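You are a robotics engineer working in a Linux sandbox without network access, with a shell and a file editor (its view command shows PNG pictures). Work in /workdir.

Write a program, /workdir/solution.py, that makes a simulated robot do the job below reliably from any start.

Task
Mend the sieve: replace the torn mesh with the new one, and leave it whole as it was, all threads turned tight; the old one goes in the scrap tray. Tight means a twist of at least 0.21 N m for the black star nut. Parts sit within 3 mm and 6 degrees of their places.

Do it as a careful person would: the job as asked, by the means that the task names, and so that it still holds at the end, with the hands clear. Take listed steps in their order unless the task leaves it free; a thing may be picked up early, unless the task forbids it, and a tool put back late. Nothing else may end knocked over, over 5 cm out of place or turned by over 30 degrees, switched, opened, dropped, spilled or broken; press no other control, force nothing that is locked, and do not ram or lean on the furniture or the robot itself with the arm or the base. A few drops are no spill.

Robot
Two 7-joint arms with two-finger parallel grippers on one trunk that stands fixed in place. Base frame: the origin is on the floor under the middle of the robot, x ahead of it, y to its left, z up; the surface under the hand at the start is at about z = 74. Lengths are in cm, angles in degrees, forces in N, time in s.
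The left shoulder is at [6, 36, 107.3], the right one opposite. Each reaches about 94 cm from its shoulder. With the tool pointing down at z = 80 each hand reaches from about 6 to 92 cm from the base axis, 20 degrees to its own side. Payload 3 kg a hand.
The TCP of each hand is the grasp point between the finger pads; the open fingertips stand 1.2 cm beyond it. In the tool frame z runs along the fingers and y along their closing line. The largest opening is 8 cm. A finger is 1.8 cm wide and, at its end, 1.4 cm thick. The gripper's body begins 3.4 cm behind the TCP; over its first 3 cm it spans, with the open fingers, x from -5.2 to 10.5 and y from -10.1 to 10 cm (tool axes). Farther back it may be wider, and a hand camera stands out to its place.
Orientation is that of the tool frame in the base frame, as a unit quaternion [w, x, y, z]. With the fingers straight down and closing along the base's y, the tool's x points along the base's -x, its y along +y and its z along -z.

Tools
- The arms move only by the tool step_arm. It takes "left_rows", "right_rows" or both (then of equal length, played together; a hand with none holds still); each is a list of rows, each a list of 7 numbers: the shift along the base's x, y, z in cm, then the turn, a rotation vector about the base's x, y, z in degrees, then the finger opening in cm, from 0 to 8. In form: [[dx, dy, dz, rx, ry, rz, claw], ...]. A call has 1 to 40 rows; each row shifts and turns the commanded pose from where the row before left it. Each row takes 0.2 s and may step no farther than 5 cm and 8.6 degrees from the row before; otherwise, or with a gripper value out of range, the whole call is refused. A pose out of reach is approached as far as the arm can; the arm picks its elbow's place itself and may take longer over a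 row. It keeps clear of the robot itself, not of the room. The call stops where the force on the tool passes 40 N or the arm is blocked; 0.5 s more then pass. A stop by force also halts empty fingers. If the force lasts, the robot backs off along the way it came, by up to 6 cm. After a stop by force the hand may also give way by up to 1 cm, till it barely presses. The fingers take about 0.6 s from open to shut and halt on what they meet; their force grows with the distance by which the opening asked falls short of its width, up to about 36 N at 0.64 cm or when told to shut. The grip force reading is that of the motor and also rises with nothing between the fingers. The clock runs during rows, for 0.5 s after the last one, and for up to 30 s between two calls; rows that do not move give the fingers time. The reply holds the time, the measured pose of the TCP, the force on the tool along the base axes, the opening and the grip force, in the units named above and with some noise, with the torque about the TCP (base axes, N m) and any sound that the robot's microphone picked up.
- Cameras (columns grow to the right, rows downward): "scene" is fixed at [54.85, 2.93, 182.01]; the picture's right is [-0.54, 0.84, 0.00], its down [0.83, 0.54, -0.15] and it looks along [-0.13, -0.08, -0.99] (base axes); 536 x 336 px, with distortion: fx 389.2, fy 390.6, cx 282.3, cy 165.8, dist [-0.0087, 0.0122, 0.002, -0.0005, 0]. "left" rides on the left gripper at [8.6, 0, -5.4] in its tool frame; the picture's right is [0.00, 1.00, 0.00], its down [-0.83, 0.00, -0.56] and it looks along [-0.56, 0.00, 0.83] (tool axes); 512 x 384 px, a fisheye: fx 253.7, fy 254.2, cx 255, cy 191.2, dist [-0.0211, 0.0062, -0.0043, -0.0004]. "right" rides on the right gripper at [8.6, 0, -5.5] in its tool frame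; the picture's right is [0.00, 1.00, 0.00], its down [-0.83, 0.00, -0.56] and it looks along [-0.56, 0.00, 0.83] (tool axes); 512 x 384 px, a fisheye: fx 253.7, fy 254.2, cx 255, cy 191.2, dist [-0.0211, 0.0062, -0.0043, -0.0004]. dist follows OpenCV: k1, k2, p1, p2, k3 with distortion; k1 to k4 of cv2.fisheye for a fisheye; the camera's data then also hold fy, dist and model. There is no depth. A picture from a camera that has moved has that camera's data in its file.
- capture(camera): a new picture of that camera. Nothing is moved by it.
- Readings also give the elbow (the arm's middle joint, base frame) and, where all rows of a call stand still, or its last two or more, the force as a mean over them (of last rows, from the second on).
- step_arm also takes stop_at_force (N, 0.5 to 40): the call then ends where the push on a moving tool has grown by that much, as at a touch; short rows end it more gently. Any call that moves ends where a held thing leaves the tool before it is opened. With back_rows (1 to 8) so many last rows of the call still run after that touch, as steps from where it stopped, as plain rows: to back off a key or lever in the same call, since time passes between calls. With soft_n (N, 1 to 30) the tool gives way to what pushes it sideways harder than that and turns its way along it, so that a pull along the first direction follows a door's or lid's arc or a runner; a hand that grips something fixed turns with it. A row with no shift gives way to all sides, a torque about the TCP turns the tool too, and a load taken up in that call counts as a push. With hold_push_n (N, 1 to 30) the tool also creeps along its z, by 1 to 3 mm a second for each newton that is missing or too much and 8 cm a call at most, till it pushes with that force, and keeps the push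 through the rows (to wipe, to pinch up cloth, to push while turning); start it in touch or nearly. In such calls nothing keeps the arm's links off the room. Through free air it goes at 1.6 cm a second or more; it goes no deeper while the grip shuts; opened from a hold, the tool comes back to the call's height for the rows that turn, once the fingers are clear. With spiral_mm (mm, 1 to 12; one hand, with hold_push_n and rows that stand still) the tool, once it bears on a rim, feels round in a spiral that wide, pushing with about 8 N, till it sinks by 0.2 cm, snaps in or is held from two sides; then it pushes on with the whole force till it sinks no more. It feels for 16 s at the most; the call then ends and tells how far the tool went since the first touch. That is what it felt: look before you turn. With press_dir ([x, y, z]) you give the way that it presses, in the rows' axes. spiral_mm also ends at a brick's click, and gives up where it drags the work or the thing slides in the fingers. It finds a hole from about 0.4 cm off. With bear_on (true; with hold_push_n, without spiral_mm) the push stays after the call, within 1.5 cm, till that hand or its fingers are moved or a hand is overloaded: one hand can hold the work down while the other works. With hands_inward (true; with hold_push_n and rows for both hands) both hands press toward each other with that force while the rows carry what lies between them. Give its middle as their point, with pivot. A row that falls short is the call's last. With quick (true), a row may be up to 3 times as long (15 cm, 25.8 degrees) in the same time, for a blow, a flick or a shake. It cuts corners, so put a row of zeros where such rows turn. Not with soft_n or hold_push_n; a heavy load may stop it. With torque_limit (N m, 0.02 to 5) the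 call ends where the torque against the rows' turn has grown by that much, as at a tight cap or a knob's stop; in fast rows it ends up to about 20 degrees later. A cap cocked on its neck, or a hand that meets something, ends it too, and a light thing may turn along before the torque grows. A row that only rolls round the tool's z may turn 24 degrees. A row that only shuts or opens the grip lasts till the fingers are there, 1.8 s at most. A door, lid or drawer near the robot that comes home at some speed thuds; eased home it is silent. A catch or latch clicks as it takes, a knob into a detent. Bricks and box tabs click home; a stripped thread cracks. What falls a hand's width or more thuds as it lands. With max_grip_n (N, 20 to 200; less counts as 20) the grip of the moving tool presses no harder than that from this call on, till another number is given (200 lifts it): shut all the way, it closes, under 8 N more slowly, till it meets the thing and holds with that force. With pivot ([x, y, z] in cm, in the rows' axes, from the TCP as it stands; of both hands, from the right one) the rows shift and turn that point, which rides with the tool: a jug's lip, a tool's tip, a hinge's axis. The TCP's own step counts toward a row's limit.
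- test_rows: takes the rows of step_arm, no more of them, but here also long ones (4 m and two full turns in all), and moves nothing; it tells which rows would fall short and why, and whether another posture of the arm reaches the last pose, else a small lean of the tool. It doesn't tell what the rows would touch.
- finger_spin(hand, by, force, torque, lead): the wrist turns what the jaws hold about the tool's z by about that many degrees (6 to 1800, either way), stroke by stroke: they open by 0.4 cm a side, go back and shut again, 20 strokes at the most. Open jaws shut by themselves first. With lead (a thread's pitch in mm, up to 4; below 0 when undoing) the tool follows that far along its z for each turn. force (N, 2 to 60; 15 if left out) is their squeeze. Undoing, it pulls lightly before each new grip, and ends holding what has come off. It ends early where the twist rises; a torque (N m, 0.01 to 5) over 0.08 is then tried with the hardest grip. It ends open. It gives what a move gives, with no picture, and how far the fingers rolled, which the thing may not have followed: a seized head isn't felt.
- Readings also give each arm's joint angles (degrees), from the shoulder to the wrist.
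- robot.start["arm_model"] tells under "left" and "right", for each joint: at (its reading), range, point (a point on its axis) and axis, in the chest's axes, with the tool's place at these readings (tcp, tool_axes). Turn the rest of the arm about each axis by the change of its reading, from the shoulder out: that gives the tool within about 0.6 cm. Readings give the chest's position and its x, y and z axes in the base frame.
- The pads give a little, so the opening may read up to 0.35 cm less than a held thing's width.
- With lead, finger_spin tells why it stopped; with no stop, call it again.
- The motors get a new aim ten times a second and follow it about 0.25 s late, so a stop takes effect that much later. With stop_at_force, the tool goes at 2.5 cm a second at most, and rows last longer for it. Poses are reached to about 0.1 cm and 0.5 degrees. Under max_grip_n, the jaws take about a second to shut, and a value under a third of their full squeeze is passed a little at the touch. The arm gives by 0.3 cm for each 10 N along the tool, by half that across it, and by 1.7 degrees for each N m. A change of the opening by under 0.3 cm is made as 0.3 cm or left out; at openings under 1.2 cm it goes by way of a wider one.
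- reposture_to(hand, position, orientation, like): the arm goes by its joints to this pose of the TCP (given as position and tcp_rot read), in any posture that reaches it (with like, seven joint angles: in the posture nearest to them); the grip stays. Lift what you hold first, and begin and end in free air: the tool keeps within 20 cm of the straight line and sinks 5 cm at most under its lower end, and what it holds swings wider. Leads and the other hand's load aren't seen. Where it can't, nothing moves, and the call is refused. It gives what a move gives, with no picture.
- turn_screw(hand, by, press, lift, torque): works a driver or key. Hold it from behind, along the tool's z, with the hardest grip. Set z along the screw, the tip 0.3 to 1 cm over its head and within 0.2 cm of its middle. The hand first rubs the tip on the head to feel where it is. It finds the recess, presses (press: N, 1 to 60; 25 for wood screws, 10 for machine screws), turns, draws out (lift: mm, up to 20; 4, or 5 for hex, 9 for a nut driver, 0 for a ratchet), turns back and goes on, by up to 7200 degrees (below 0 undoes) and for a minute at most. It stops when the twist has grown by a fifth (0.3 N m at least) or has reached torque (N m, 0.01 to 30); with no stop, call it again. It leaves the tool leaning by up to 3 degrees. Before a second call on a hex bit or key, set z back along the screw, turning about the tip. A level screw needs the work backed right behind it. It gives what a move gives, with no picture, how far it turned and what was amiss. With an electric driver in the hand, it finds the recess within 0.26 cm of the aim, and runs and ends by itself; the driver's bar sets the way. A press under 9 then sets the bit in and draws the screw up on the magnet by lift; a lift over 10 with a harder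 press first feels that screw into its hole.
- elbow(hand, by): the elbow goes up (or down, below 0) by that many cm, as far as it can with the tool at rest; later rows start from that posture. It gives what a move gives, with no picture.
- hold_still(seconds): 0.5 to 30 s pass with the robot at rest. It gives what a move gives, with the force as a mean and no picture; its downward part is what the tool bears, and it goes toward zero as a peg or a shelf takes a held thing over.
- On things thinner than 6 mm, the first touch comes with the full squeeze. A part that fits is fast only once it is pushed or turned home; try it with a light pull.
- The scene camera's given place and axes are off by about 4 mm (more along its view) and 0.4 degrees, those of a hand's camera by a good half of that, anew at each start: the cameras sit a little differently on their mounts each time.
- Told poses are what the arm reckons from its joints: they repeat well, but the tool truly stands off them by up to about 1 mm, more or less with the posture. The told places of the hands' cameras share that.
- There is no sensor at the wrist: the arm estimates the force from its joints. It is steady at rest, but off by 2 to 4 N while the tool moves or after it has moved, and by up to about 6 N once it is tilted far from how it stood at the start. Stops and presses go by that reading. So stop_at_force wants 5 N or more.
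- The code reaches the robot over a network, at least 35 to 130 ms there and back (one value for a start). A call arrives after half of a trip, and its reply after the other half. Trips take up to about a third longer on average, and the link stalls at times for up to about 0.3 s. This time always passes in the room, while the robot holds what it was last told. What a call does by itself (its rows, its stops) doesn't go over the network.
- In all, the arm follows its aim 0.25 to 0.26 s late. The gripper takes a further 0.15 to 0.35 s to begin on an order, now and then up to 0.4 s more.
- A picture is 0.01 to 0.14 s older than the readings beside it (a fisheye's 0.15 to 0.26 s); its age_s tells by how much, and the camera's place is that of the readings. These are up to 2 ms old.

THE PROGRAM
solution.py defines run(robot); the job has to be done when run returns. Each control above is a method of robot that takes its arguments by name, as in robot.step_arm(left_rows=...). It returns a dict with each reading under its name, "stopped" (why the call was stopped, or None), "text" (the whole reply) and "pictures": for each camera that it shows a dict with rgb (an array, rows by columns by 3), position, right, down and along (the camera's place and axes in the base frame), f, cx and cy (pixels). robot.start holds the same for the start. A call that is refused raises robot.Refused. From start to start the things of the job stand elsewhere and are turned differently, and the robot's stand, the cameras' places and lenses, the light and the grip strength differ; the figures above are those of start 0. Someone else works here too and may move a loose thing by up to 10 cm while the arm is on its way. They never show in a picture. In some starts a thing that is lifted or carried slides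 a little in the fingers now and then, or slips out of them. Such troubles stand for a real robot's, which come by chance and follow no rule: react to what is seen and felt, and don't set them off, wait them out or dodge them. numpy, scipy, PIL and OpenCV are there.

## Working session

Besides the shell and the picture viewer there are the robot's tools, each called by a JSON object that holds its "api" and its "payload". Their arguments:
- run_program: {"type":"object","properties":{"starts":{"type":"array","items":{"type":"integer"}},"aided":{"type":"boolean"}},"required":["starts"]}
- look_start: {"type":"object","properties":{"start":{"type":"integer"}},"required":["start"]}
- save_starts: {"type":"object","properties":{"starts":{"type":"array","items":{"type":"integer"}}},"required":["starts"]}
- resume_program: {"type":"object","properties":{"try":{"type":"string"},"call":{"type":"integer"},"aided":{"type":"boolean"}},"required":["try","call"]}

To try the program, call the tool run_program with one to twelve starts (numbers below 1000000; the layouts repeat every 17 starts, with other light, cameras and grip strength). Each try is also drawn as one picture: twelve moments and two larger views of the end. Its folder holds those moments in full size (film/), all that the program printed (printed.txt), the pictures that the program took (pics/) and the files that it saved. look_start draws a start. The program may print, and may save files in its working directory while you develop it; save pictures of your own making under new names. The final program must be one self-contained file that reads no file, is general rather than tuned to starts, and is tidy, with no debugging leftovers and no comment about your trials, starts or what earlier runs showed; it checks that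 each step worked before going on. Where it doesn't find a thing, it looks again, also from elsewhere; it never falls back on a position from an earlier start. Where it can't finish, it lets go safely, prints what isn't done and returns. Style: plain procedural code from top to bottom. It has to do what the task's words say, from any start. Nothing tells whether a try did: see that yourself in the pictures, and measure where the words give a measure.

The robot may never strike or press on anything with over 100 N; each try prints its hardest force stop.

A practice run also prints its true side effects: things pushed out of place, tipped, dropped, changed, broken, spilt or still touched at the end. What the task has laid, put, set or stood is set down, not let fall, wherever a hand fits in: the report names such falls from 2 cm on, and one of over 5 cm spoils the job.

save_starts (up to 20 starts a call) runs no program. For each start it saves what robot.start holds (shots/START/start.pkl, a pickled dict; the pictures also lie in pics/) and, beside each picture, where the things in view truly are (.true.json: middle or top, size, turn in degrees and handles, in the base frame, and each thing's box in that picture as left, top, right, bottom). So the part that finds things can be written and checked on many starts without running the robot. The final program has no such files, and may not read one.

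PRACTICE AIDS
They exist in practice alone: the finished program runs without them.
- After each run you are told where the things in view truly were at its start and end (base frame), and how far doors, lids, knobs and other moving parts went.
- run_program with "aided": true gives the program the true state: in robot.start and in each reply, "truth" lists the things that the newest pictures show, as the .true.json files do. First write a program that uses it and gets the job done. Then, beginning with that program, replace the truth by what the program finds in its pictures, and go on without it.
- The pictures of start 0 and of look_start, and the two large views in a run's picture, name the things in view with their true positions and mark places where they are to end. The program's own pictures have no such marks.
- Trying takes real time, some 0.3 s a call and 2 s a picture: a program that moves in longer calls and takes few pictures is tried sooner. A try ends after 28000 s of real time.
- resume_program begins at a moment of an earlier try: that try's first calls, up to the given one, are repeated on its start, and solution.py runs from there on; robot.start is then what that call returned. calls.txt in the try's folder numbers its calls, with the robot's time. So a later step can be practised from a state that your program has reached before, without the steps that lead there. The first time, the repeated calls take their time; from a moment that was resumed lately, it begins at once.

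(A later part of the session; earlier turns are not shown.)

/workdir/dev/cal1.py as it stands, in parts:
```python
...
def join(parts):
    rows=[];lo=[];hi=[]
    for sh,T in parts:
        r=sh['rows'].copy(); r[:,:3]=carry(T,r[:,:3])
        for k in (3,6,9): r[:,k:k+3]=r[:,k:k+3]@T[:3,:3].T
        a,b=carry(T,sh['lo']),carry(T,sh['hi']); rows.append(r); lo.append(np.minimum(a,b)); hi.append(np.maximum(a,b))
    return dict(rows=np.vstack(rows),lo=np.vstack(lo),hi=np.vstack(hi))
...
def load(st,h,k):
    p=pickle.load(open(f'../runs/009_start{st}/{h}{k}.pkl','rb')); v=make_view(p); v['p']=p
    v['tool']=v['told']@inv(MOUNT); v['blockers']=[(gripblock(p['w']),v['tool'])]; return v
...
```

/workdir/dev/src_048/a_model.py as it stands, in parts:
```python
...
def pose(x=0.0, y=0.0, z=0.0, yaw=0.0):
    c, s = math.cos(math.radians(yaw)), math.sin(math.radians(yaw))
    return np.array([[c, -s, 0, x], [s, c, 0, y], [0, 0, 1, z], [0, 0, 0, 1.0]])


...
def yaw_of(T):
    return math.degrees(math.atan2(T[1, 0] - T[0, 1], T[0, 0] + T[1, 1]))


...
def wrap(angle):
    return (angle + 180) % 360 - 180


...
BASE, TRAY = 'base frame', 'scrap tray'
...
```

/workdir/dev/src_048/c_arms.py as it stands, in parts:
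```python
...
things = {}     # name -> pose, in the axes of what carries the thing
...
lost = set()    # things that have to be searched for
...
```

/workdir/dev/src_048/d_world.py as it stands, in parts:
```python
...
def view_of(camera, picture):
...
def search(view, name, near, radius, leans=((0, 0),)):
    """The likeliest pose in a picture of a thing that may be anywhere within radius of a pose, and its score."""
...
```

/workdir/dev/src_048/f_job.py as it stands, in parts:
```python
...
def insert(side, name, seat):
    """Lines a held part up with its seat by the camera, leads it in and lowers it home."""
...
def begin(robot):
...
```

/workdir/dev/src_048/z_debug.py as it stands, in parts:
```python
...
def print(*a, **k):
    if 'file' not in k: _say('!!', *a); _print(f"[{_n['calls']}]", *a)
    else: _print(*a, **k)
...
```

```bash
cd /workdir && sed -n 62,100p runs/048_start1057/calls.txt | cut -c1-100; ls runs/048_start1057/pics | grep png | head -60 | tr '\n' ' '; cat dev/res.sh; cat dev/src/z_debug.py; cat dev/lg.sh
```

```text
62 126.6 s step_arm
63 127.8 s step_arm
64 130.3 s step_arm
65 134.0 s step_arm
66 134.4 s capture
67 136.2 s step_arm
68 137.3 s step_arm
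69 139.9 s step_arm
70 143.6 s step_arm
71 144.1 s capture
72 145.9 s step_arm
73 146.8 s step_arm
74 149.4 s step_arm
75 153.3 s step_arm
76 153.8 s capture
77 155.5 s step_arm
78 156.7 s step_arm
79 159.2 s step_arm
80 160.6 s step_arm
81 161.6 s step_arm
82 165.4 s step_arm
83 165.9 s capture
84 167.0 s step_arm
85 168.1 s step_arm
86 168.9 s step_arm
87 169.3 s capture
88 172.9 s step_arm
89 173.7 s step_arm
90 174.3 s capture
91 176.3 s step_arm
92 178.5 s reposture_to
93 179.3 s step_arm
94 180.0 s step_arm
95 180.5 s capture
96 184.2 s step_arm
97 184.9 s step_arm
98 185.4 s capture
99 190.3 s step_arm
100 191.1 s step_arm
000_left.png 000_right.png 000_scene.png 006_left.png 010_left.png 014_left.png 017_left.png 020_left.png 026_left.png 033_left.png 039_left.png 046_left.png 052_left.png 059_left.png 065_left.png 072_left.png 078_left.png 085_left.png 091_left.png 097_left.png 105_left.png 109_left.png 113_left.png 118_left.png 122_left.png 125_left.png 127_left.png 133_left.png 138_left.png 142_left.png 148_left.png 152_left.png 154_left.png 160_left.png 166_left.png 172_left.png 177_left.png 183_left.png 189_left.png 194_left.png 200_left.png 205_left.png 210_left.png 214_left.png 219_left.png 224_left.png 226_left.png 231_left.png 234_left.png 240_left.png 244_left.png 246_left.png 251_left.png 255_left.png 260_left.png 264_left.png 266_left.png 270_left.png 274_left.png 279_left.png #!/bin/sh
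# res.sh RUN_start statefile 'first step' 'last step' 'python lines run after the restore'
cd /workdir; cp dev/x3.py dev/xr.py; cat >> dev/xr.py <<F
_att = attempt; _on = []
class _Done(BaseException): pass
def attempt(step, *a):
    tag = ' '.join((step.__name__, *a))
    if tag == '$3': _on.append(1)
    if _on:
        r = _att(step, *a)
        if tag == '$4': raise _Done
        return r
def begin(robot):
    _restore(robot, '/workdir/runs/$1/$2')
    $5
_run2 = run
def run(robot):
    try: _run2(robot)
    except _Done: _print('done up to $4')
F
./mk.sh dev/xr.py


# ================================================================ development aids
import pickle as _pk, os as _os, traceback as _tb
_log = open('log.txt', 'w'); _n = dict(calls=0, pics=0); _truth = {}
np.set_printoptions(precision=2, suppress=True, linewidth=200)
def _say(*a): print(f"[{_n['calls']}|{link['reply']['t']:.0f}s]", *a, file=_log, flush=True)
def _p(T): return f"({T[0,3]:.2f} {T[1,3]:.2f} {T[2,3]:.2f} y{yaw_of(T):.1f} t{tilt_of(T):.1f})"
_TN = {'base frame': 'sieve base frame', 'clamp frame': 'sieve clamp frame', 'first nut': 'black star nut', 'second nut': 'black star nut', 'first handle': 'green sieve handle', 'second handle': 'green sieve handle'}
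def _true(name, T):
    c = T @ pose(1.6) if KIND[name] == 'handle' else T
    xs = [x for x in _truth.get('now', []) if x['name'] == _TN.get(name, name) and 'centre' in x]
    if not xs: return ''
    x = min(xs, key=lambda x: np.hypot(x['centre'][0] - c[0, 3], x['centre'][1] - c[1, 3]))
    m = carry(c, [0, 0, x['size'][2] / 2]); per = SHAPES[KIND[name]]['period']
    return f"err {m - x['centre']} y{wrap((yaw_of(T) - x['yaw']) * 360 / per) * per / 360:.1f} truetilt {x['tilt']}"
class _Robot:
    def __init__(s, r): s._r = r; s.start = r.start; s.Refused = r.Refused
    def __getattr__(s, k):
        def call(**kw):
            r = getattr(s._r, k)(**kw); _n['calls'] += 1
            if k == 'capture':
                t = r.get('truth'); _truth['now'] = (t['things'] if isinstance(t, dict) else t) or []
            else:
                h = kw.get('hand') or ('left' if 'left_rows' in kw else 'right'); o = {a: b for a, b in kw.items() if 'rows' not in a and k == 'step_arm'}
                print(f"[{_n['calls']}|{r['t']:.0f}s]   {k[:4]} {h[0]} n{len(kw.get(h + '_rows', []))} {r[h + '_position']} aim {_p(arms[h]['aim'])} F{r[h + '_force']} w{r[h + '_gripper_width']} j3 {r[h + '_joint angles'][2]}", o or '', (r['stopped'] or '')[:110], *[l for l in r['text'].split('\n') if 'sound' in l or 'heard' in l or 'went since' in l], file=_log, flush=True)
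            return r
        return call
_look = look
def look(camera):
    v = _look(camera)
    _pk.dump(dict(camera=camera, T=v['T'], arms=arms, things=things, carrier=carrier, lost=lost, width=reading(camera, 'gripper_width') if camera in SIDE else 0, truth=_truth.get('now')), open(f"s{_n['calls']:04d}.pkl", 'wb'))
    return v
_locate = locate; _scores = []
def locate(*a, **k):
    r = _locate(*a, **k); _scores.append(round(float(r[1]), 2)); return r
_see = see
def see(view, name, *sp):
    _scores.clear(); ok = _see(view, name, *sp); _say('  see', name, _scores, _p(where(name)), _true(name, where(name)), '' if ok else 'FAILED'); return ok
_see_load = see_load
def see_load(view, name):
    _scores.clear()
    try: return _see_load(view, name)
    finally: _say('  load', name, _scores, _p(things[name]), _true(name, where(name)))
_search = search
def search(view, name, *a):
    keep = _scores[:]; _scores.clear(); T, s = _search(view, name, *a); _say('  search', view['side'], name, _scores, round(s, 2), T is not None and _p(T)); _scores[:] = keep; return T, s
_toppled = search_toppled
def search_toppled(view, name, *a):
    keep = _scores[:]; _scores.clear(); T, s = _toppled(view, name, *a); _say('  toppled', view['side'], name, sorted(_scores)[::-1][:6], round(s, 2), T is not None and _p(T)); _scores[:] = keep; return T, s
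_both = see_both_ways
def see_both_ways(views, name, eye):
    _scores.clear(); ok = _both(views, name, eye); _say('  both', name, sorted(zip(_scores[-102:][4::6], _scores[-102:][5::6]), key=min)[::-1][:4], _p(where(name)), _true(name, where(name)), '' if ok else 'FAILED'); return ok
_attempt = attempt
def attempt(step, *a):
    if True:
        _say('STEP', step.__name__, *a)
        _pk.dump((arms, things, carrier, lost, table, turned, tight, _n), open(f"state{_n['calls']:04d}.pkl", 'wb'))
    return _attempt(step, *a)
_print = print
def print(*a, **k):
    if 'file' not in k: _say('!!', *a); _print(f"[{_n['calls']}]", *a)
    else: _print(*a, **k)
_run = run
def run(robot):
    try: _run(_Robot(robot))
    except Exception: _print(_tb.format_exc(), file=_log, flush=True); raise
    _say('END', {k: round(v) for k, v in turned.items()}, gap(arms['left']['told mount'], arms['left']['mount']))
#!/bin/sh
# lg.sh run_start from to
awk -F'[[|]' -v a=$2 -v b=$3 '$2>=a && $2<=b' /workdir/runs/$1/log.txt | sed "s/ truetilt 0 *$//; s/stopped in row \([0-9]*\) ([a-z]* hand): the force on the tool changed.*/TOUCH\1/; s/{'stop_at_force': \([0-9]*\)}/saf\1/; s/  */ /g; s/, / /g; s/ frame//" | cut -c1-${4:-170}
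```

```bash
cd /workdir && python - <<'E'
from PIL import Image, ImageDraw
ns=[72,78,85,91,97,105,109,113,118]
W=Image.new('RGB',(512*3,384*3))
for i,n in enumerate(ns):
    im=Image.open(f'runs/048_start1057/pics/{n:03d}_left.png').convert('RGB'); ImageDraw.Draw(im).text((5,5),str(n),fill='yellow')
    W.paste(im,(512*(i%3),384*(i//3)))
W.save('dev/m1057.png')
E
sed -n 1,62p runs/048_start1057/calls.txt | awk '{printf "%s:%s:%s ", $1,$2,$4}'
```

```text
1:15.2:reposture_to 2:15.9:step_arm 3:17.9:step_arm 4:18.6:step_arm 5:19.1:capture 6:22.8:step_arm 7:23.6:step_arm 8:24.0:capture 9:27.7:step_arm 10:28.4:step_arm 11:28.9:capture 12:32.1:step_arm 13:32.9:step_arm 14:33.3:capture 15:34.7:step_arm 16:35.1:capture 17:36.9:step_arm 18:38.0:step_arm 19:40.6:step_arm 20:44.3:step_arm 21:44.8:capture 22:46.5:step_arm 23:47.7:step_arm 24:50.2:step_arm 25:53.8:step_arm 26:54.3:capture 27:56.0:step_arm 28:57.2:step_arm 29:59.9:step_arm 30:63.9:step_arm 31:64.3:capture 32:66.1:step_arm 33:67.3:step_arm 34:70.7:step_arm 35:74.6:step_arm 36:75.0:capture 37:77.5:step_arm 38:78.6:step_arm 39:81.2:step_arm 40:84.9:step_arm 41:85.4:capture 42:87.0:step_arm 43:88.2:step_arm 44:90.9:step_arm 45:94.8:step_arm 46:95.3:capture 47:97.0:step_arm 48:98.2:step_arm 49:100.7:step_arm 50:104.5:step_arm 51:104.9:capture 52:106.7:step_arm 53:107.9:step_arm 54:110.4:step_arm 55:114.1:step_arm 56:114.5:capture 57:116.3:step_arm 58:117.6:step_arm 59:120.3:step_arm 60:124.4:step_arm 61:124.9:capture 62:126.6:step_arm 
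```

View /workdir/dev/m1057.png

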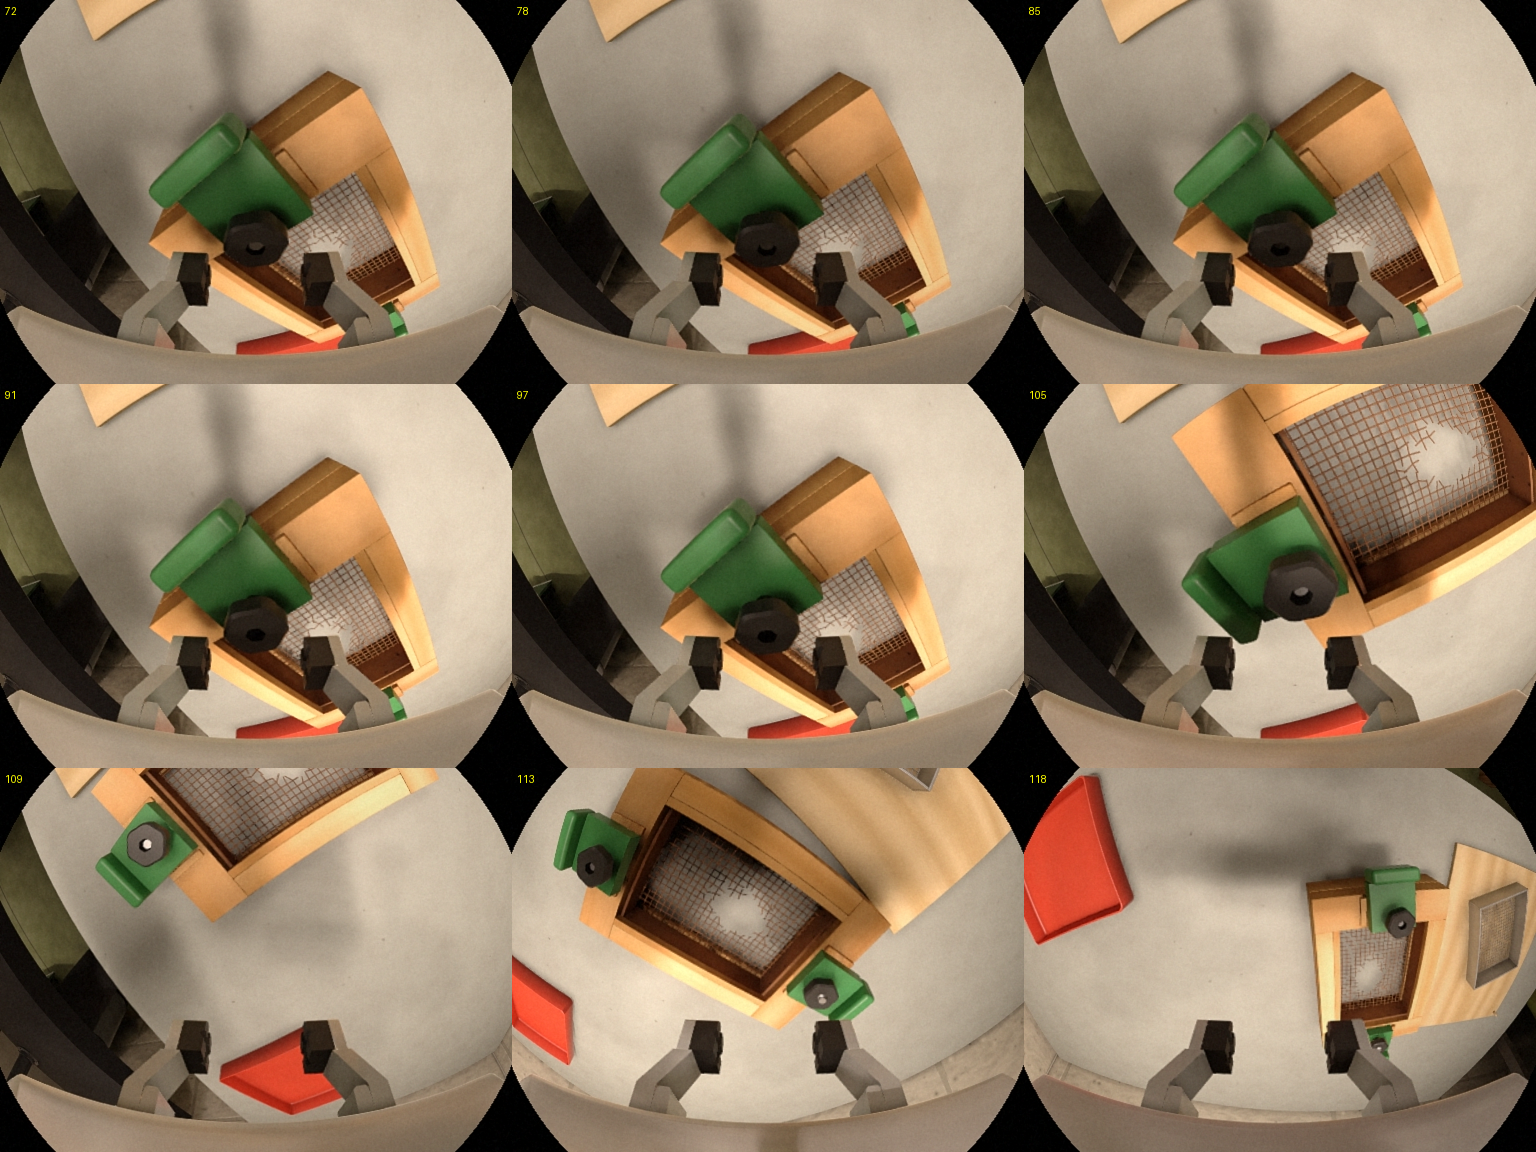

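```bash
cd /workdir && cat > solution.py <<'E'
import time
def run(robot):
    print(robot.start['text'][:1500])
    time.sleep(0.4)
    r = robot.capture(camera='left')
    t = r.get('truth'); 
    for x in (t['things'] if isinstance(t, dict) else t) or []: print({k: x[k] for k in x if k in ('name','centre','yaw','tilt')})
E
```

```text
(no output)
```

{"api": "resume_program", "payload": {"try": "048_start1057", "call": 79, "aided": true}}

```text
start 1057: the program ran to its end; ended at 160 s after 1 calls; force stops 0; side effects: none; picture: runs/049_start1057/film.png
truly, at the start (base frame, cm): sieve base frame middle [62.5, 15.4, 78.6], turned -63.0 degrees; new mesh middle [59.7, 51.1, 76.4], turned -148.0 degrees; sieve clamp frame middle [62.5, 15.4, 78.9], turned -63.0 degrees; green sieve handle middle [57.1, 25.8, 81.3], turned 117.0 degrees; green sieve handle middle [67.9, 5.1, 81.3], turned -63.0 degrees; black star nut middle [57.8, 24.4, 82.1], turned -63.0 degrees; black star nut middle [67.1, 6.5, 82.1], turned -63.0 degrees; torn mesh middle [62.5, 15.4, 77.5], turned -63.0 degrees; scrap tray top [59.7, -17.8, 74.4], turned -70.0 degrees; scrap tray middle [59.7, -17.8, 75.7], turned -70.0 degrees; mesh board middle [63.8, 52.9, 75.1], turned -82.0 degrees
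truly, at the end (base frame, cm): sieve base frame middle [68.8, 29.6, 78.6], turned 18.0 degrees; new mesh middle [59.7, 51.3, 76.4], turned -147.0 degrees; sieve clamp frame middle [68.8, 29.6, 78.9], turned 18.0 degrees; green sieve handle middle [57.6, 25.9, 81.3], turned -160.0 degrees; green sieve handle middle [79.9, 33.2, 81.3], turned 18.0 degrees; black star nut middle [59.2, 26.5, 82.8], turned 26.0 degrees; black star nut middle [78.4, 32.7, 82.1], turned 18.0 degrees; torn mesh middle [68.8, 29.6, 77.5], turned 18.0 degrees; scrap tray top [59.7, -17.8, 74.4], turned -70.0 degrees; mesh board middle [63.9, 53.2, 75.1], turned -81.0 degrees; scrap tray middle [59.7, -17.8, 75.7], turned -70.0 degrees
t: 159.2
left_position: [57.85, 24.33, 83.9]
left_tcp_rot: [0.002, -0.629, 0.777, -0.003]
left_force: [-0.8, 0.2, 0.1]
left_wrist_torque: [-0.22, -0.1, -0.03]
left_gripper_width: 0.0
left_grip_force: 32.5
left_joint angles: [68.7, 34.6, -54.0, 128.2, 46.7, 39.2, 59.1]
left_elbow: [20.18, 18.0, 130.51]
right_position: [31.01, -31.99, 120.0]
right_tcp_rot: [0.0, -0.002, 1.0, 0.002]
right_force: [0.0, 1.4, -0.7]
right_wrist_torque: [-0.1, 0.03, -0.05]
right_gripper_width: 8.0
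right_grip_force: 0.0
right_joint angles: [8.7, -56.3, 0.1, 145.1, 0.3, 91.1, 8.6]
right_elbow: [-15.41, -39.3, 131.72]
left joints allow a turn about the tool's z of: [340.0, -70.0]
chest position: [0.01, 0.02, 107.29]
chest axes: [[1.0, 0.0, 0.0], [0.0, 1.0, 0.0], [0.0, 0.0, 1.0]]
stopped in row 10 (left hand): the held thing left the tool; the commanded pose is now the measured one
{'name': 'sieve base frame', 'centre': [68.8, 29.6, 78.6], 'yaw': 18.0, 'tilt': 0}
{'name': 'new mesh', 'centre': [59.7, 51.3, 76.4], 'yaw': -147.0, 'tilt': 0}
{'name': 'sieve clamp frame', 'centre': [68.8, 29.6, 78.9], 'yaw': 18.0, 'tilt': 0}
{'name': 'green sieve handle', 'centre': [57.6, 25.9, 81.3], 'yaw': -160.0, 'tilt': 8}
{'name': 'green sieve handle', 'centre': [79.9, 33.2, 81.3], 'yaw': 18.0, 'tilt': 0}
{'name': 'black star nut', 'centre': [59.2, 26.5, 82.8], 'yaw': 26.0, 'tilt': 0}
{'name': 'black star nut', 'centre': [78.4, 32.7, 82.1], 'yaw': 18.0, 'tilt': 0}
{'name': 'torn mesh', 'centre': [68.8, 29.6, 77.5], 'yaw': 18.0, 'tilt': 0}
{'name': 'scrap tray', 'yaw': -70.0}
{'name': 'mesh board', 'centre': [63.9, 53.2, 75.1], 'yaw': -81.0, 'tilt': 0}
{'name': 'scrap tray', 'centre': [59.7, -17.8, 75.7], 'yaw': -70.0, 'tilt': 0}
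```

{"api": "resume_program", "payload": {"try": "048_start1057", "call": 78, "aided": true}}

```text
start 1057: the program ran to its end; ended at 157 s after 1 calls; force stops 0; side effects: sieve nut0 is still touched; picture: runs/050_start1057/film.png
truly, at the start (base frame, cm): sieve base frame middle [62.5, 15.4, 78.6], turned -63.0 degrees; new mesh middle [59.7, 51.1, 76.4], turned -148.0 degrees; sieve clamp frame middle [62.5, 15.4, 78.9], turned -63.0 degrees; green sieve handle middle [57.1, 25.8, 81.3], turned 117.0 degrees; green sieve handle middle [67.9, 5.1, 81.3], turned -63.0 degrees; black star nut middle [57.8, 24.4, 82.1], turned -63.0 degrees; black star nut middle [67.1, 6.5, 82.1], turned -63.0 degrees; torn mesh middle [62.5, 15.4, 77.5], turned -63.0 degrees; scrap tray top [59.7, -17.8, 74.4], turned -70.0 degrees; scrap tray middle [59.7, -17.8, 75.7], turned -70.0 degrees; mesh board middle [63.8, 52.9, 75.1], turned -82.0 degrees
truly, at the end (base frame, cm): sieve base frame middle [62.5, 15.5, 78.6], turned -63.0 degrees; new mesh middle [59.7, 51.1, 76.4], turned -148.0 degrees; sieve clamp frame middle [62.5, 15.5, 78.9], turned -63.0 degrees; green sieve handle middle [57.1, 26.0, 81.3], turned 119.0 degrees; green sieve handle middle [67.9, 5.1, 81.3], turned -63.0 degrees; black star nut middle [57.9, 24.5, 82.8], turned -46.0 degrees; black star nut middle [67.2, 6.6, 82.1], turned -63.0 degrees; torn mesh middle [62.5, 15.6, 77.5], turned -62.0 degrees; scrap tray top [59.7, -17.8, 74.4], turned -70.0 degrees; mesh board middle [63.8, 52.9, 75.1], turned -82.0 degrees; scrap tray middle [59.7, -17.8, 75.7], turned -70.0 degrees
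t: 156.7
left_position: [57.88, 24.5, 83.65]
left_tcp_rot: [0.0, 0.781, 0.625, 0.0]
left_force: [-1.6, 1.1, 1.2]
left_mean force: [-0.66, 0.61, 1.36]
left_wrist_torque: [-0.15, 0.1, 0.01]
left_gripper_width: 2.83
left_grip_force: 44.4
left_joint angles: [36.6, 22.1, -22.7, 130.7, 17.0, 29.8, -102.1]
left_elbow: [23.1, 27.3, 133.69]
right_position: [31.02, -31.99, 120.02]
right_tcp_rot: [0.0, -0.002, 1.0, 0.002]
right_force: [1.2, 0.0, -1.0]
right_mean force: [1.26, 0.05, -1.08]
right_wrist_torque: [0.03, 0.25, -0.12]
right_gripper_width: 8.0
right_grip_force: 0.1
right_joint angles: [8.7, -56.3, 0.1, 145.1, 0.3, 91.1, 8.6]
right_elbow: [-15.4, -39.31, 131.69]
left joints allow a turn about the tool's z of: [160.0, -250.0]
chest position: [0.01, 0.02, 107.29]
chest axes: [[1.0, 0.0, 0.0], [0.0, 1.0, 0.0], [0.0, 0.0, 1.0]]
{'name': 'sieve base frame', 'centre': [62.5, 15.5, 78.6], 'yaw': -63.0, 'tilt': 0}
{'name': 'new mesh', 'centre': [59.7, 51.1, 76.4], 'yaw': -148.0, 'tilt': 0}
{'name': 'sieve clamp frame', 'centre': [62.5, 15.5, 78.9], 'yaw': -63.0, 'tilt': 0}
{'name': 'green sieve handle', 'centre': [57.1, 26.0, 81.3], 'yaw': 119.0, 'tilt': 8}
{'name': 'green sieve handle', 'centre': [67.9, 5.1, 81.3], 'yaw': -63.0, 'tilt': 0}
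{'name': 'black star nut', 'centre': [57.9, 24.5, 82.8], 'yaw': -46.0, 'tilt': 0}
{'name': 'black star nut', 'centre': [67.2, 6.6, 82.1], 'yaw': -63.0, 'tilt': 0}
{'name': 'torn mesh', 'centre': [62.5, 15.6, 77.5], 'yaw': -62.0, 'tilt': 0}
{'name': 'scrap tray', 'yaw': -70.0}
{'name': 'mesh board', 'centre': [63.8, 52.9, 75.1], 'yaw': -82.0, 'tilt': 0}
{'name': 'scrap tray', 'centre': [59.7, -17.8, 75.7], 'yaw': -70.0, 'tilt': 0}
```

```bash
cd /workdir && cat > solution.py <<'E'
import time
def show(robot, tag, r):
    time.sleep(0.3)
    c = robot.capture(camera='left')
    t = c.get('truth'); xs = (t['things'] if isinstance(t, dict) else t) or []
    b = [x for x in xs if x['name']=='sieve base frame'][0]
    n = min([x for x in xs if x['name']=='black star nut'], key=lambda x: abs(x['centre'][1]-r['left_position'][1]))
    print(tag, r['left_position'], 'F', r['left_force'], 'T', r['left_wrist_torque'], 'w', r['left_gripper_width'], 'base', b['centre'], b['yaw'], b['tilt'], 'nut', n['centre'], n['yaw'], n['tilt'], r['stopped'])
def run(robot):
    show(robot, 'start', robot.start)
    for i in range(4):
        show(robot, f'ccw{i}', robot.step_arm(left_rows=[[0,0,0.002,0,0,7,0]]))
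    for i in range(3):
        show(robot, f'up{i}', robot.step_arm(left_rows=[[0,0,0.15,0,0,0,0]]))
    for i in range(2):
        show(robot, f'ccw{i}', robot.step_arm(left_rows=[[0,0,0.002,0,0,7,0]]))
E
```

```text
(no output)
```

{"api": "resume_program", "payload": {"try": "048_start1057", "call": 78, "aided": true}}

```text
start 1057: the program ran to its end; ended at 167 s after 19 calls; force stops 0; side effects: sieve nut0 is still touched; picture: runs/051_start1057/film.png
truly, at the start (base frame, cm): sieve base frame middle [62.5, 15.4, 78.6], turned -63.0 degrees; new mesh middle [59.7, 51.1, 76.4], turned -148.0 degrees; sieve clamp frame middle [62.5, 15.4, 78.9], turned -63.0 degrees; green sieve handle middle [57.1, 25.8, 81.3], turned 117.0 degrees; green sieve handle middle [67.9, 5.1, 81.3], turned -63.0 degrees; black star nut middle [57.8, 24.4, 82.1], turned -63.0 degrees; black star nut middle [67.1, 6.5, 82.1], turned -63.0 degrees; torn mesh middle [62.5, 15.4, 77.5], turned -63.0 degrees; scrap tray top [59.7, -17.8, 74.4], turned -70.0 degrees; scrap tray middle [59.7, -17.8, 75.7], turned -70.0 degrees; mesh board middle [63.8, 52.9, 75.1], turned -82.0 degrees
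truly, at the end (base frame, cm): sieve base frame middle [65.8, 18.1, 78.6], turned -38.0 degrees; new mesh middle [59.7, 51.1, 76.4], turned -148.0 degrees; sieve clamp frame middle [65.8, 18.1, 78.9], turned -38.0 degrees; green sieve handle middle [56.6, 25.4, 81.3], turned 143.0 degrees; green sieve handle middle [75.0, 10.8, 81.3], turned -38.0 degrees; black star nut middle [57.9, 24.5, 83.3], turned -6.0 degrees; black star nut middle [73.7, 11.8, 82.1], turned -38.0 degrees; torn mesh middle [65.8, 18.1, 77.5], turned -38.0 degrees; scrap tray top [59.7, -17.8, 74.4], turned -70.0 degrees; mesh board middle [63.8, 52.9, 75.1], turned -82.0 degrees; scrap tray middle [59.7, -17.8, 75.7], turned -70.0 degrees
start [57.88, 24.5, 83.65] F [-1.6, 1.1, 1.2] T [-0.15, 0.1, 0.01] w 2.83 base [62.5, 15.5, 78.6] -63.0 0 nut [57.9, 24.5, 82.8] -46.0 0 None
ccw0 [57.92, 24.31, 83.63] F [-1.8, -1.2, 0.7] T [-0.17, 0.16, -0.32] w 2.83 base [63.3, 15.7, 78.6] -58.0 0 nut [57.9, 24.3, 82.8] -40.0 0 None
ccw1 [57.91, 24.44, 83.63] F [-1.0, 0.0, 0.9] T [-0.32, 0.09, -0.14] w 2.85 base [64.3, 16.6, 78.6] -51.0 0 nut [57.9, 24.4, 82.8] -33.0 0 None
ccw2 [57.9, 24.39, 83.64] F [-0.1, 0.9, 0.6] T [-0.14, 0.09, -0.18] w 2.85 base [65.1, 17.3, 78.6] -45.0 0 nut [57.9, 24.4, 82.8] -26.0 0 None
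ccw3 [57.9, 24.45, 83.64] F [-0.6, 0.4, 0.1] T [-0.19, 0.09, -0.31] w 2.86 base [65.8, 18.1, 78.6] -39.0 0 nut [57.9, 24.4, 82.8] -20.0 0 None
up0 [57.89, 24.43, 83.64] F [-0.1, 0.6, -2.8] T [-0.18, 0.1, -0.18] w 2.86 base [65.8, 18.1, 78.6] -38.0 0 nut [57.9, 24.4, 82.9] -20.0 0 None
up1 [57.91, 24.44, 83.92] F [-0.3, 1.2, -0.2] T [-0.3, 0.0, 0.1] w 2.86 base [65.8, 18.1, 78.6] -38.0 0 nut [57.9, 24.4, 83.1] -20.0 0 None
up2 [57.94, 24.46, 84.06] F [-0.3, 1.1, -0.6] T [-0.32, 0.0, -0.03] w 2.86 base [65.8, 18.1, 78.6] -38.0 0 nut [57.9, 24.4, 83.3] -20.0 0 None
ccw0 [57.95, 24.48, 84.08] F [0.1, 0.9, -0.9] T [-0.31, 0.03, 0.08] w 2.86 base [65.8, 18.1, 78.6] -38.0 0 nut [58.0, 24.4, 83.3] -13.0 0 None
ccw1 [57.93, 24.47, 84.05] F [0.0, 0.8, 0.2] T [-0.21, 0.08, 0.04] w 2.86 base [65.8, 18.1, 78.6] -38.0 0 nut [57.9, 24.5, 83.3] -6.0 0 None
```

```bash
cd /workdir && cp dev/final_048.py solution.py && python - <<'E'
from PIL import Image, ImageDraw
ns=[260,264,266,270,274,279,283,285,289,293,295,302,304,311,313]
W=Image.new('RGB',(410*4,308*4))
for i,n in enumerate(ns):
    im=Image.open(f'runs/048_start1057/pics/{n:03d}_left.png').convert('RGB').resize((410,308)); ImageDraw.Draw(im).text((5,5),str(n),fill='yellow')
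    W.paste(im,(410*(i%4),308*(i//4)))
W.save('dev/m1057.png')
import json
for n in ns:
    j=json.load(open(f'runs/048_start1057/pics/{n:03d}_left.json')); print(n, j.get('position'), j.get('along'))
E
```

```text
260 [64.26, -5.41, 88.3] [0.5248, 0.162, -0.8356]
264 [62.53, 20.87, 92.47] [0.5395, 0.1638, -0.8259]
266 [62.54, 20.86, 87.84] [0.5394, 0.1634, -0.826]
270 [62.63, 20.68, 92.52] [0.5328, 0.1756, -0.8278]
274 [75.82, 15.74, 87.02] [0.1951, -0.5267, -0.8274]
279 [75.7, 15.66, 88.91] [0.1966, -0.5268, -0.8269]
283 [59.71, 32.91, 91.43] [0.5387, 0.1692, -0.8254]
285 [59.75, 32.86, 86.84] [0.5378, 0.1649, -0.8267]
289 [59.79, 32.81, 92.87] [0.5343, 0.1754, -0.8269]
293 [47.17, -13.03, 92.1] [0.534, 0.1759, -0.827]
295 [47.22, -13.12, 86.98] [0.534, 0.1758, -0.827]
302 [47.17, -13.31, 91.77] [0.5393, 0.1874, -0.821]
304 [47.13, -13.34, 86.98] [0.539, 0.1875, -0.8212]
311 [45.85, -13.83, 89.8] [0.6919, 0.2518, -0.6768]
313 [45.95, -13.83, 85.03] [0.6888, 0.26, -0.6767]
```

View /workdir/dev/m1057.png

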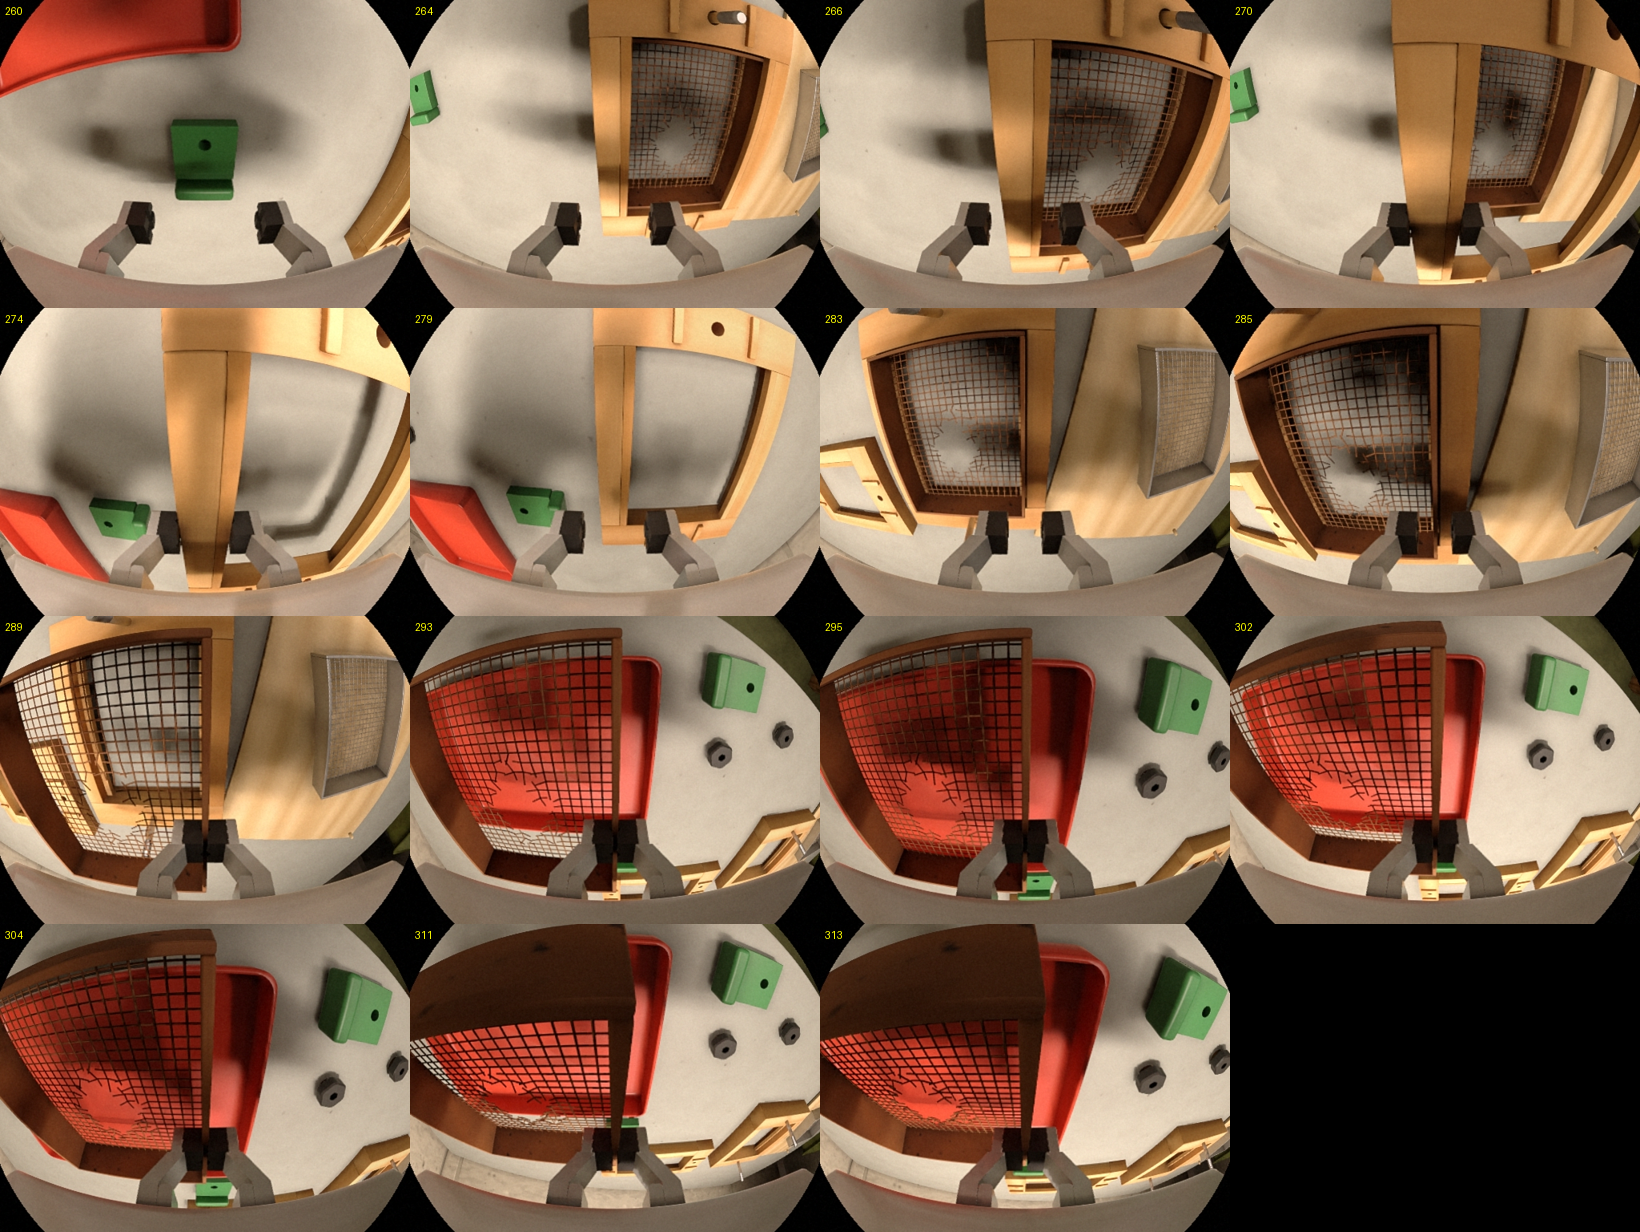

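{"api": "save_starts", "payload": {"starts": [1057,1048,1054,1055,1040,1041,1045,1052,1053,1056,1058,1059]}}

```text
shots/1057: start.pkl, pics/000_scene.true.json, pics/000_right.true.json, pics/000_left.true.json
shots/1048: start.pkl, pics/000_scene.true.json, pics/000_right.true.json, pics/000_left.true.json
shots/1054: start.pkl, pics/000_scene.true.json, pics/000_right.true.json, pics/000_left.true.json
shots/1055: start.pkl, pics/000_scene.true.json, pics/000_right.true.json, pics/000_left.true.json
shots/1040: start.pkl, pics/000_scene.true.json, pics/000_right.true.json, pics/000_left.true.json
shots/1041: start.pkl, pics/000_scene.true.json, pics/000_right.true.json, pics/000_left.true.json
shots/1045: start.pkl, pics/000_scene.true.json, pics/000_right.true.json, pics/000_left.true.json
shots/1052: start.pkl, pics/000_scene.true.json, pics/000_right.true.json, pics/000_left.true.json
shots/1053: start.pkl, pics/000_scene.true.json, pics/000_right.true.json, pics/000_left.true.json
shots/1056: start.pkl, pics/000_scene.true.json, pics/000_right.true.json, pics/000_left.true.json
shots/1058: start.pkl, pics/000_scene.true.json, pics/000_right.true.json, pics/000_left.true.json
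shots/1059: start.pkl, pics/000_scene.true.json, pics/000_right.true.json, pics/000_left.true.json
```

```bash
cd /workdir && ls shots | tr '\n' ' '; ls shots/0 shots/0/pics; ls dev/*.py | tr '\n' ' '; nproc; cat dev/ed.py
```

```text
0 1 10 1040 1041 1045 1048 1052 1053 1054 1055 1056 1057 1058 1059 11 12 13 14 15 16 2 3 4 5 6 7 8 9 shots/0:
pics
start.pkl

shots/0/pics:
000_left.json
000_left.png
000_left.true.json
000_right.json
000_right.png
000_right.true.json
000_scene.json
000_scene.png
000_scene.true.json
dev/base.py dev/cal1.py dev/cam.py dev/col1.py dev/dims.py dev/dims2.py dev/dims3.py dev/e1.py dev/e10.py dev/e11.py dev/e2.py dev/e3.py dev/e4.py dev/e5.py dev/e6.py dev/e7.py dev/e8.py dev/e9.py dev/ed.py dev/final_042.py dev/final_044.py dev/final_048.py dev/lib.py dev/show.py dev/sum.py dev/t1.py dev/t10.py dev/t11.py dev/t12.py dev/t13.py dev/t14.py dev/t15.py dev/t16.py dev/t17.py dev/t18.py dev/t19.py dev/t2.py dev/t20.py dev/t21.py dev/t22.py dev/t23.py dev/t24.py dev/t25.py dev/t26.py dev/t27.py dev/t28.py dev/t29.py dev/t3.py dev/t4.py dev/t5.py dev/t6.py dev/t7.py dev/t8.py dev/t9.py dev/tg.py dev/tg2.py dev/v0.py dev/x1.py dev/x2.py dev/x3.py dev/x4.py dev/x5.py dev/x6.py dev/x7.py dev/xr.py dev/zoom.py 2
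def sub(f,a,b):
    s=open('/workdir/dev/src/'+f).read(); assert s.count(a)==1,(f,a,s.count(a)); open('/workdir/dev/src/'+f,'w').write(s.replace(a,b))
def swap(f,start,end,new):
    s=open('/workdir/dev/src/'+f).read(); a=s.index(start); b=s.index(end,a+1) if end else len(s); open('/workdir/dev/src/'+f,'w').write(s[:a]+new+s[b:])
```

```bash
cd /workdir && cat > dev/t30.py <<'E'
import sys, pickle, json, glob
sys.path.insert(0,'/workdir')
src=''.join(open(f).read() for f in sorted(glob.glob('/workdir/dev/src/[a-y]_*.py')))
exec(src)
class R: pass
def truth(s, name):
    for cam in ('scene','left','right'):
        t=json.load(open(f'/workdir/shots/{s}/pics/000_{cam}.true.json')); xs=t['things'] if isinstance(t,dict) else t
        for x in xs:
            if x['name']==name and 'centre' in x: return x
for s in sys.argv[1:]:
    r=R(); r.start=pickle.load(open(f'/workdir/shots/{s}/start.pkl','rb'))
    begin(r)
    x=truth(s,'scrap tray')
    def err(T): return f"d{np.round(T[:2,3]-x['centre'][:2],1)} y{wrap(2*(yaw_of(T)-x['yaw']))/2:.0f}"
    out=[]
    for cam in ('left','right','scene'):
        keep=things[TRAY]; lost.add(TRAY)
        T,sc=search(view_of(cam,r.start['pictures'][cam]),TRAY,pose(60,15),42)
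        lost.discard(TRAY)
        out.append(f"{cam} {sc:.2f} {err(T) if T is not None else ''}")
    print(s, x['size'], 'chosen', err(things[TRAY]), '|', ' | '.join(out), flush=True)
E
(python dev/t30.py 1057 1048 1054 1055 1040 1041 1045 1052 1053 1056 1058 1059 > dev/o1.txt 2>&1 &  python dev/t30.py 0 1 2 3 4 5 6 7 8 9 10 11 12 13 14 15 16 > dev/o2.txt 2>&1; wait); cat dev/o1.txt dev/o2.txt
```

```text
1057 [24.0, 19.0, 3.5] chosen d[-3.6  1.7] y89 | left 0.79 d[-3.6  1.7] y89 | right 0.96 d[-0.1 -0.2] y-0 | scene 0.67 d[-0.1 -0. ] y-1
1048 [24.0, 19.0, 3.5] chosen d[-0.1  3.3] y0 | left 0.60 d[-0.1  3.3] y0 | right 0.89 d[-0.1 -0.4] y0 | scene 0.62 d[ 0.6 -1.2] y0
1054 [24.0, 19.0, 3.5] chosen d[-1.   2.6] y-0 | left 0.62 d[-1.   2.6] y-0 | right 0.92 d[-0.2 -0.1] y1 | scene 0.51 d[-7.5 -4.9] y-71
1055 [24.0, 19.0, 3.5] chosen d[-0.7 -0.4] y-0 | left 0.66 d[-0.7 -0.4] y-0 | right 0.93 d[ 0. -0.] y-0 | scene 0.62 d[1.2 0.1] y0
1040 [24.0, 19.0, 3.5] chosen d[0.1 0.4] y-0 | left 0.72 d[0.1 0.4] y-0 | right 0.74 d[-0.4 -0.4] y-0 | scene 0.66 d[-0.2 -0.8] y-0
1041 [24.0, 19.0, 3.5] chosen d[-0.1 -0.3] y0 | left 0.28 d[ 6.5 27.1] y-5 | right 0.91 d[-0.1 -0.3] y0 | scene 0.35 d[-8.3  5.9] y85
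1045 [24.0, 19.0, 3.5] chosen d[-0.4 -0.1] y0 | left 0.73 d[-0.4 -0.1] y0 | right 0.74 d[0.2 0.1] y-0 | scene 0.60 d[-0.4 -0.3] y-0
1052 [24.0, 19.0, 3.5] chosen d[-0.4  0.7] y-0 | left 0.77 d[-0.4  0.7] y-0 | right 0.92 d[ 0.1 -0.2] y-1 | scene 0.70 d[ 1.3 -0.5] y-1
1053 [24.0, 19.0, 3.5] chosen d[-0.2  0. ] y-0 | left 0.56 d[0.  0.2] y-0 | right 0.94 d[-0.2  0. ] y-0 | scene 0.62 d[0.3 0.8] y0
1056 [24.0, 19.0, 3.5] chosen d[ 0.5 -0.6] y1 | left 0.60 d[ 0.5 -0.6] y1 | right 0.94 d[ 0.1 -0.3] y0 | scene 0.70 d[-0.5 -0.2] y0
1058 [24.0, 19.0, 3.5] chosen d[-0.4 -0.6] y0 | left 0.82 d[-0.4 -0.6] y0 | right 0.88 d[-0.1 -0.3] y-0 | scene 0.84 d[-0.6 -1.1] y-0
1059 [24.0, 19.0, 3.5] chosen d[-0.2 -0. ] y-0 | left 0.72 d[-0.2 -0. ] y-0 | right 0.94 d[ 0.2 -0.2] y-0 | scene 0.74 d[0.8 0.1] y-1
0 [24.0, 19.0, 3.5] chosen d[-0.  -0.2] y0 | left 0.57 d[0.4 3.5] y1 | right 0.90 d[-0.  -0.2] y0 | scene 0.74 d[ 0.2 -1.1] y1
1 [24.0, 19.0, 3.5] chosen d[ 0.5 -0.2] y1 | left 0.64 d[ 0.5 -0.2] y1 | right 0.92 d[-0.3 -0.2] y0 | scene 0.68 d[0.  0.2] y1
2 [24.0, 19.0, 3.5] chosen d[-0. -1.] y0 | left 0.65 d[-0. -1.] y0 | right 0.80 d[-0.4 -0.3] y1 | scene 0.61 d[0.5 0.6] y0
3 [24.0, 19.0, 3.5] chosen d[-0.3 -0.4] y-0 | left 0.80 d[-0.3 -0.4] y-0 | right 0.95 d[0.2 0. ] y-1 | scene 0.73 d[-0.2 -0.2] y-0
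4 [24.0, 19.0, 3.5] chosen d[ 0.  -0.7] y-0 | left 0.28 d[ 6.4 27. ] y-5 | right 0.89 d[ 0.  -0.7] y-0 | scene 0.66 d[-1.2  0. ] y0
5 [24.0, 19.0, 3.5] chosen d[ 0.1 -0.4] y1 | left 0.69 d[ 0.1 -0.4] y1 | right 0.79 d[-0.2 -0.4] y-0 | scene 0.75 d[ 0.4 -0.1] y-1
6 [24.0, 19.0, 3.5] chosen d[-0.3  0.1] y0 | left 0.73 d[-0.3  0.1] y0 | right 0.89 d[ 0.1 -0.2] y0 | scene 0.76 d[-0.2  0.2] y-0
7 [24.0, 19.0, 3.5] chosen d[-0.3 -0. ] y-0 | left 0.61 d[-0.3 -0. ] y-0 | right 0.76 d[-0.2 -0.5] y-0 | scene 0.82 d[ 0.5 -0.3] y0
8 [24.0, 19.0, 3.5] chosen d[-0.4  0.6] y-0 | left 0.70 d[-0.4  0.6] y-0 | right 0.84 d[-0.2 -0.1] y-0 | scene 0.70 d[0.5 0.6] y-0
9 [24.0, 19.0, 3.5] chosen d[ 0.1 -0.1] y-0 | left 0.56 d[-1.6  6.2] y90 | right 0.90 d[ 0.1 -0.1] y-0 | scene 0.66 d[-0.7 -0.7] y0
10 [24.0, 19.0, 3.5] chosen d[-0.   1.1] y-1 | left 0.62 d[-0.   1.1] y-1 | right 0.92 d[ 0.3 -0.1] y-0 | scene 0.72 d[-0.  -0.4] y-0
11 [24.0, 19.0, 3.5] chosen d[-0.3  1.4] y0 | left 0.68 d[-0.3  1.4] y0 | right 0.90 d[-1.2 -0.3] y-0 | scene 0.60 d[ 0.6 -0.2] y0
12 [24.0, 19.0, 3.5] chosen d[-0.2 -0.6] y-0 | left 0.66 d[-0.2 -0.6] y-0 | right 0.89 d[-0.6 -0.2] y0 | scene 0.55 d[-0.4 -0. ] y0
13 [24.0, 19.0, 3.5] chosen d[-0.6  0.3] y-1 | left 0.73 d[-0.6  0.3] y-1 | right 0.94 d[ 0.2 -0.1] y-0 | scene 0.73 d[-0.7  0.1] y-0
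14 [24.0, 19.0, 3.5] chosen d[ 0.1 -0.4] y1 | left 0.85 d[ 0.1 -0.4] y1 | right 0.86 d[ 0.1 -0.3] y0 | scene 0.73 d[0.6 1.6] y0
15 [24.0, 19.0, 3.5] chosen d[ 0.3 -0.4] y0 | left 0.74 d[ 0.3 -0.4] y0 | right 0.91 d[0.1 0. ] y-0 | scene 0.72 d[-0.2  0.3] y-1
16 [24.0, 19.0, 3.5] chosen d[ 0.2 -0.7] y-0 | left 0.75 d[ 0.2 -0.7] y-0 | right 0.91 d[-0.2  0.1] y-0 | scene 0.67 d[-0.6  0.1] y-0
```

```bash
cd /workdir && cat > dev/t31.py <<'E'
exec(open('/workdir/dev/t30.py').read().split('for s in sys.argv')[0])
for s in sys.argv[1:]:
    r=R(); r.start=pickle.load(open(f'/workdir/shots/{s}/start.pkl','rb'))
    begin(r)
    for name,tn in ((BASE,'sieve base frame'),('new mesh','new mesh')):
        x=truth(s,tn)
        def err(T): return f"d{np.round(T[:2,3]-x['centre'][:2],1)} z{T[2,3]-x['centre'][2]+x['size'][2]/2:.1f} y{wrap(2*(yaw_of(T)-x['yaw']))/2:.0f}"
        out=[]
        for cam in ('left','right','scene'):
            lost.add(name)
            T,sc=search(view_of(cam,r.start['pictures'][cam]),name,pose(60,15),42)
            lost.discard(name)
            out.append(f"{cam} {sc:.2f} {err(T) if T is not None else ''}")
        print(s, name, '|', ' | '.join(out), flush=True)
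E
(python dev/t31.py 1057 1048 1054 1055 1040 1041 1045 1052 1053 1056 1058 1059 14 15 16 > dev/o1.txt 2>&1 &  python dev/t31.py 0 1 2 3 4 5 6 7 8 9 10 11 12 13 > dev/o2.txt 2>&1; wait); cat dev/o1.txt dev/o2.txt | grep base;  cat dev/o1.txt dev/o2.txt | grep mesh; cat dev/t28.py | head -30; cat runs/048_start1057/pics/293_left.json
```

```text
Still running in the background as job /tmp/bash_jobs.1000/c0dc24c8e431 (pid 13727).
```

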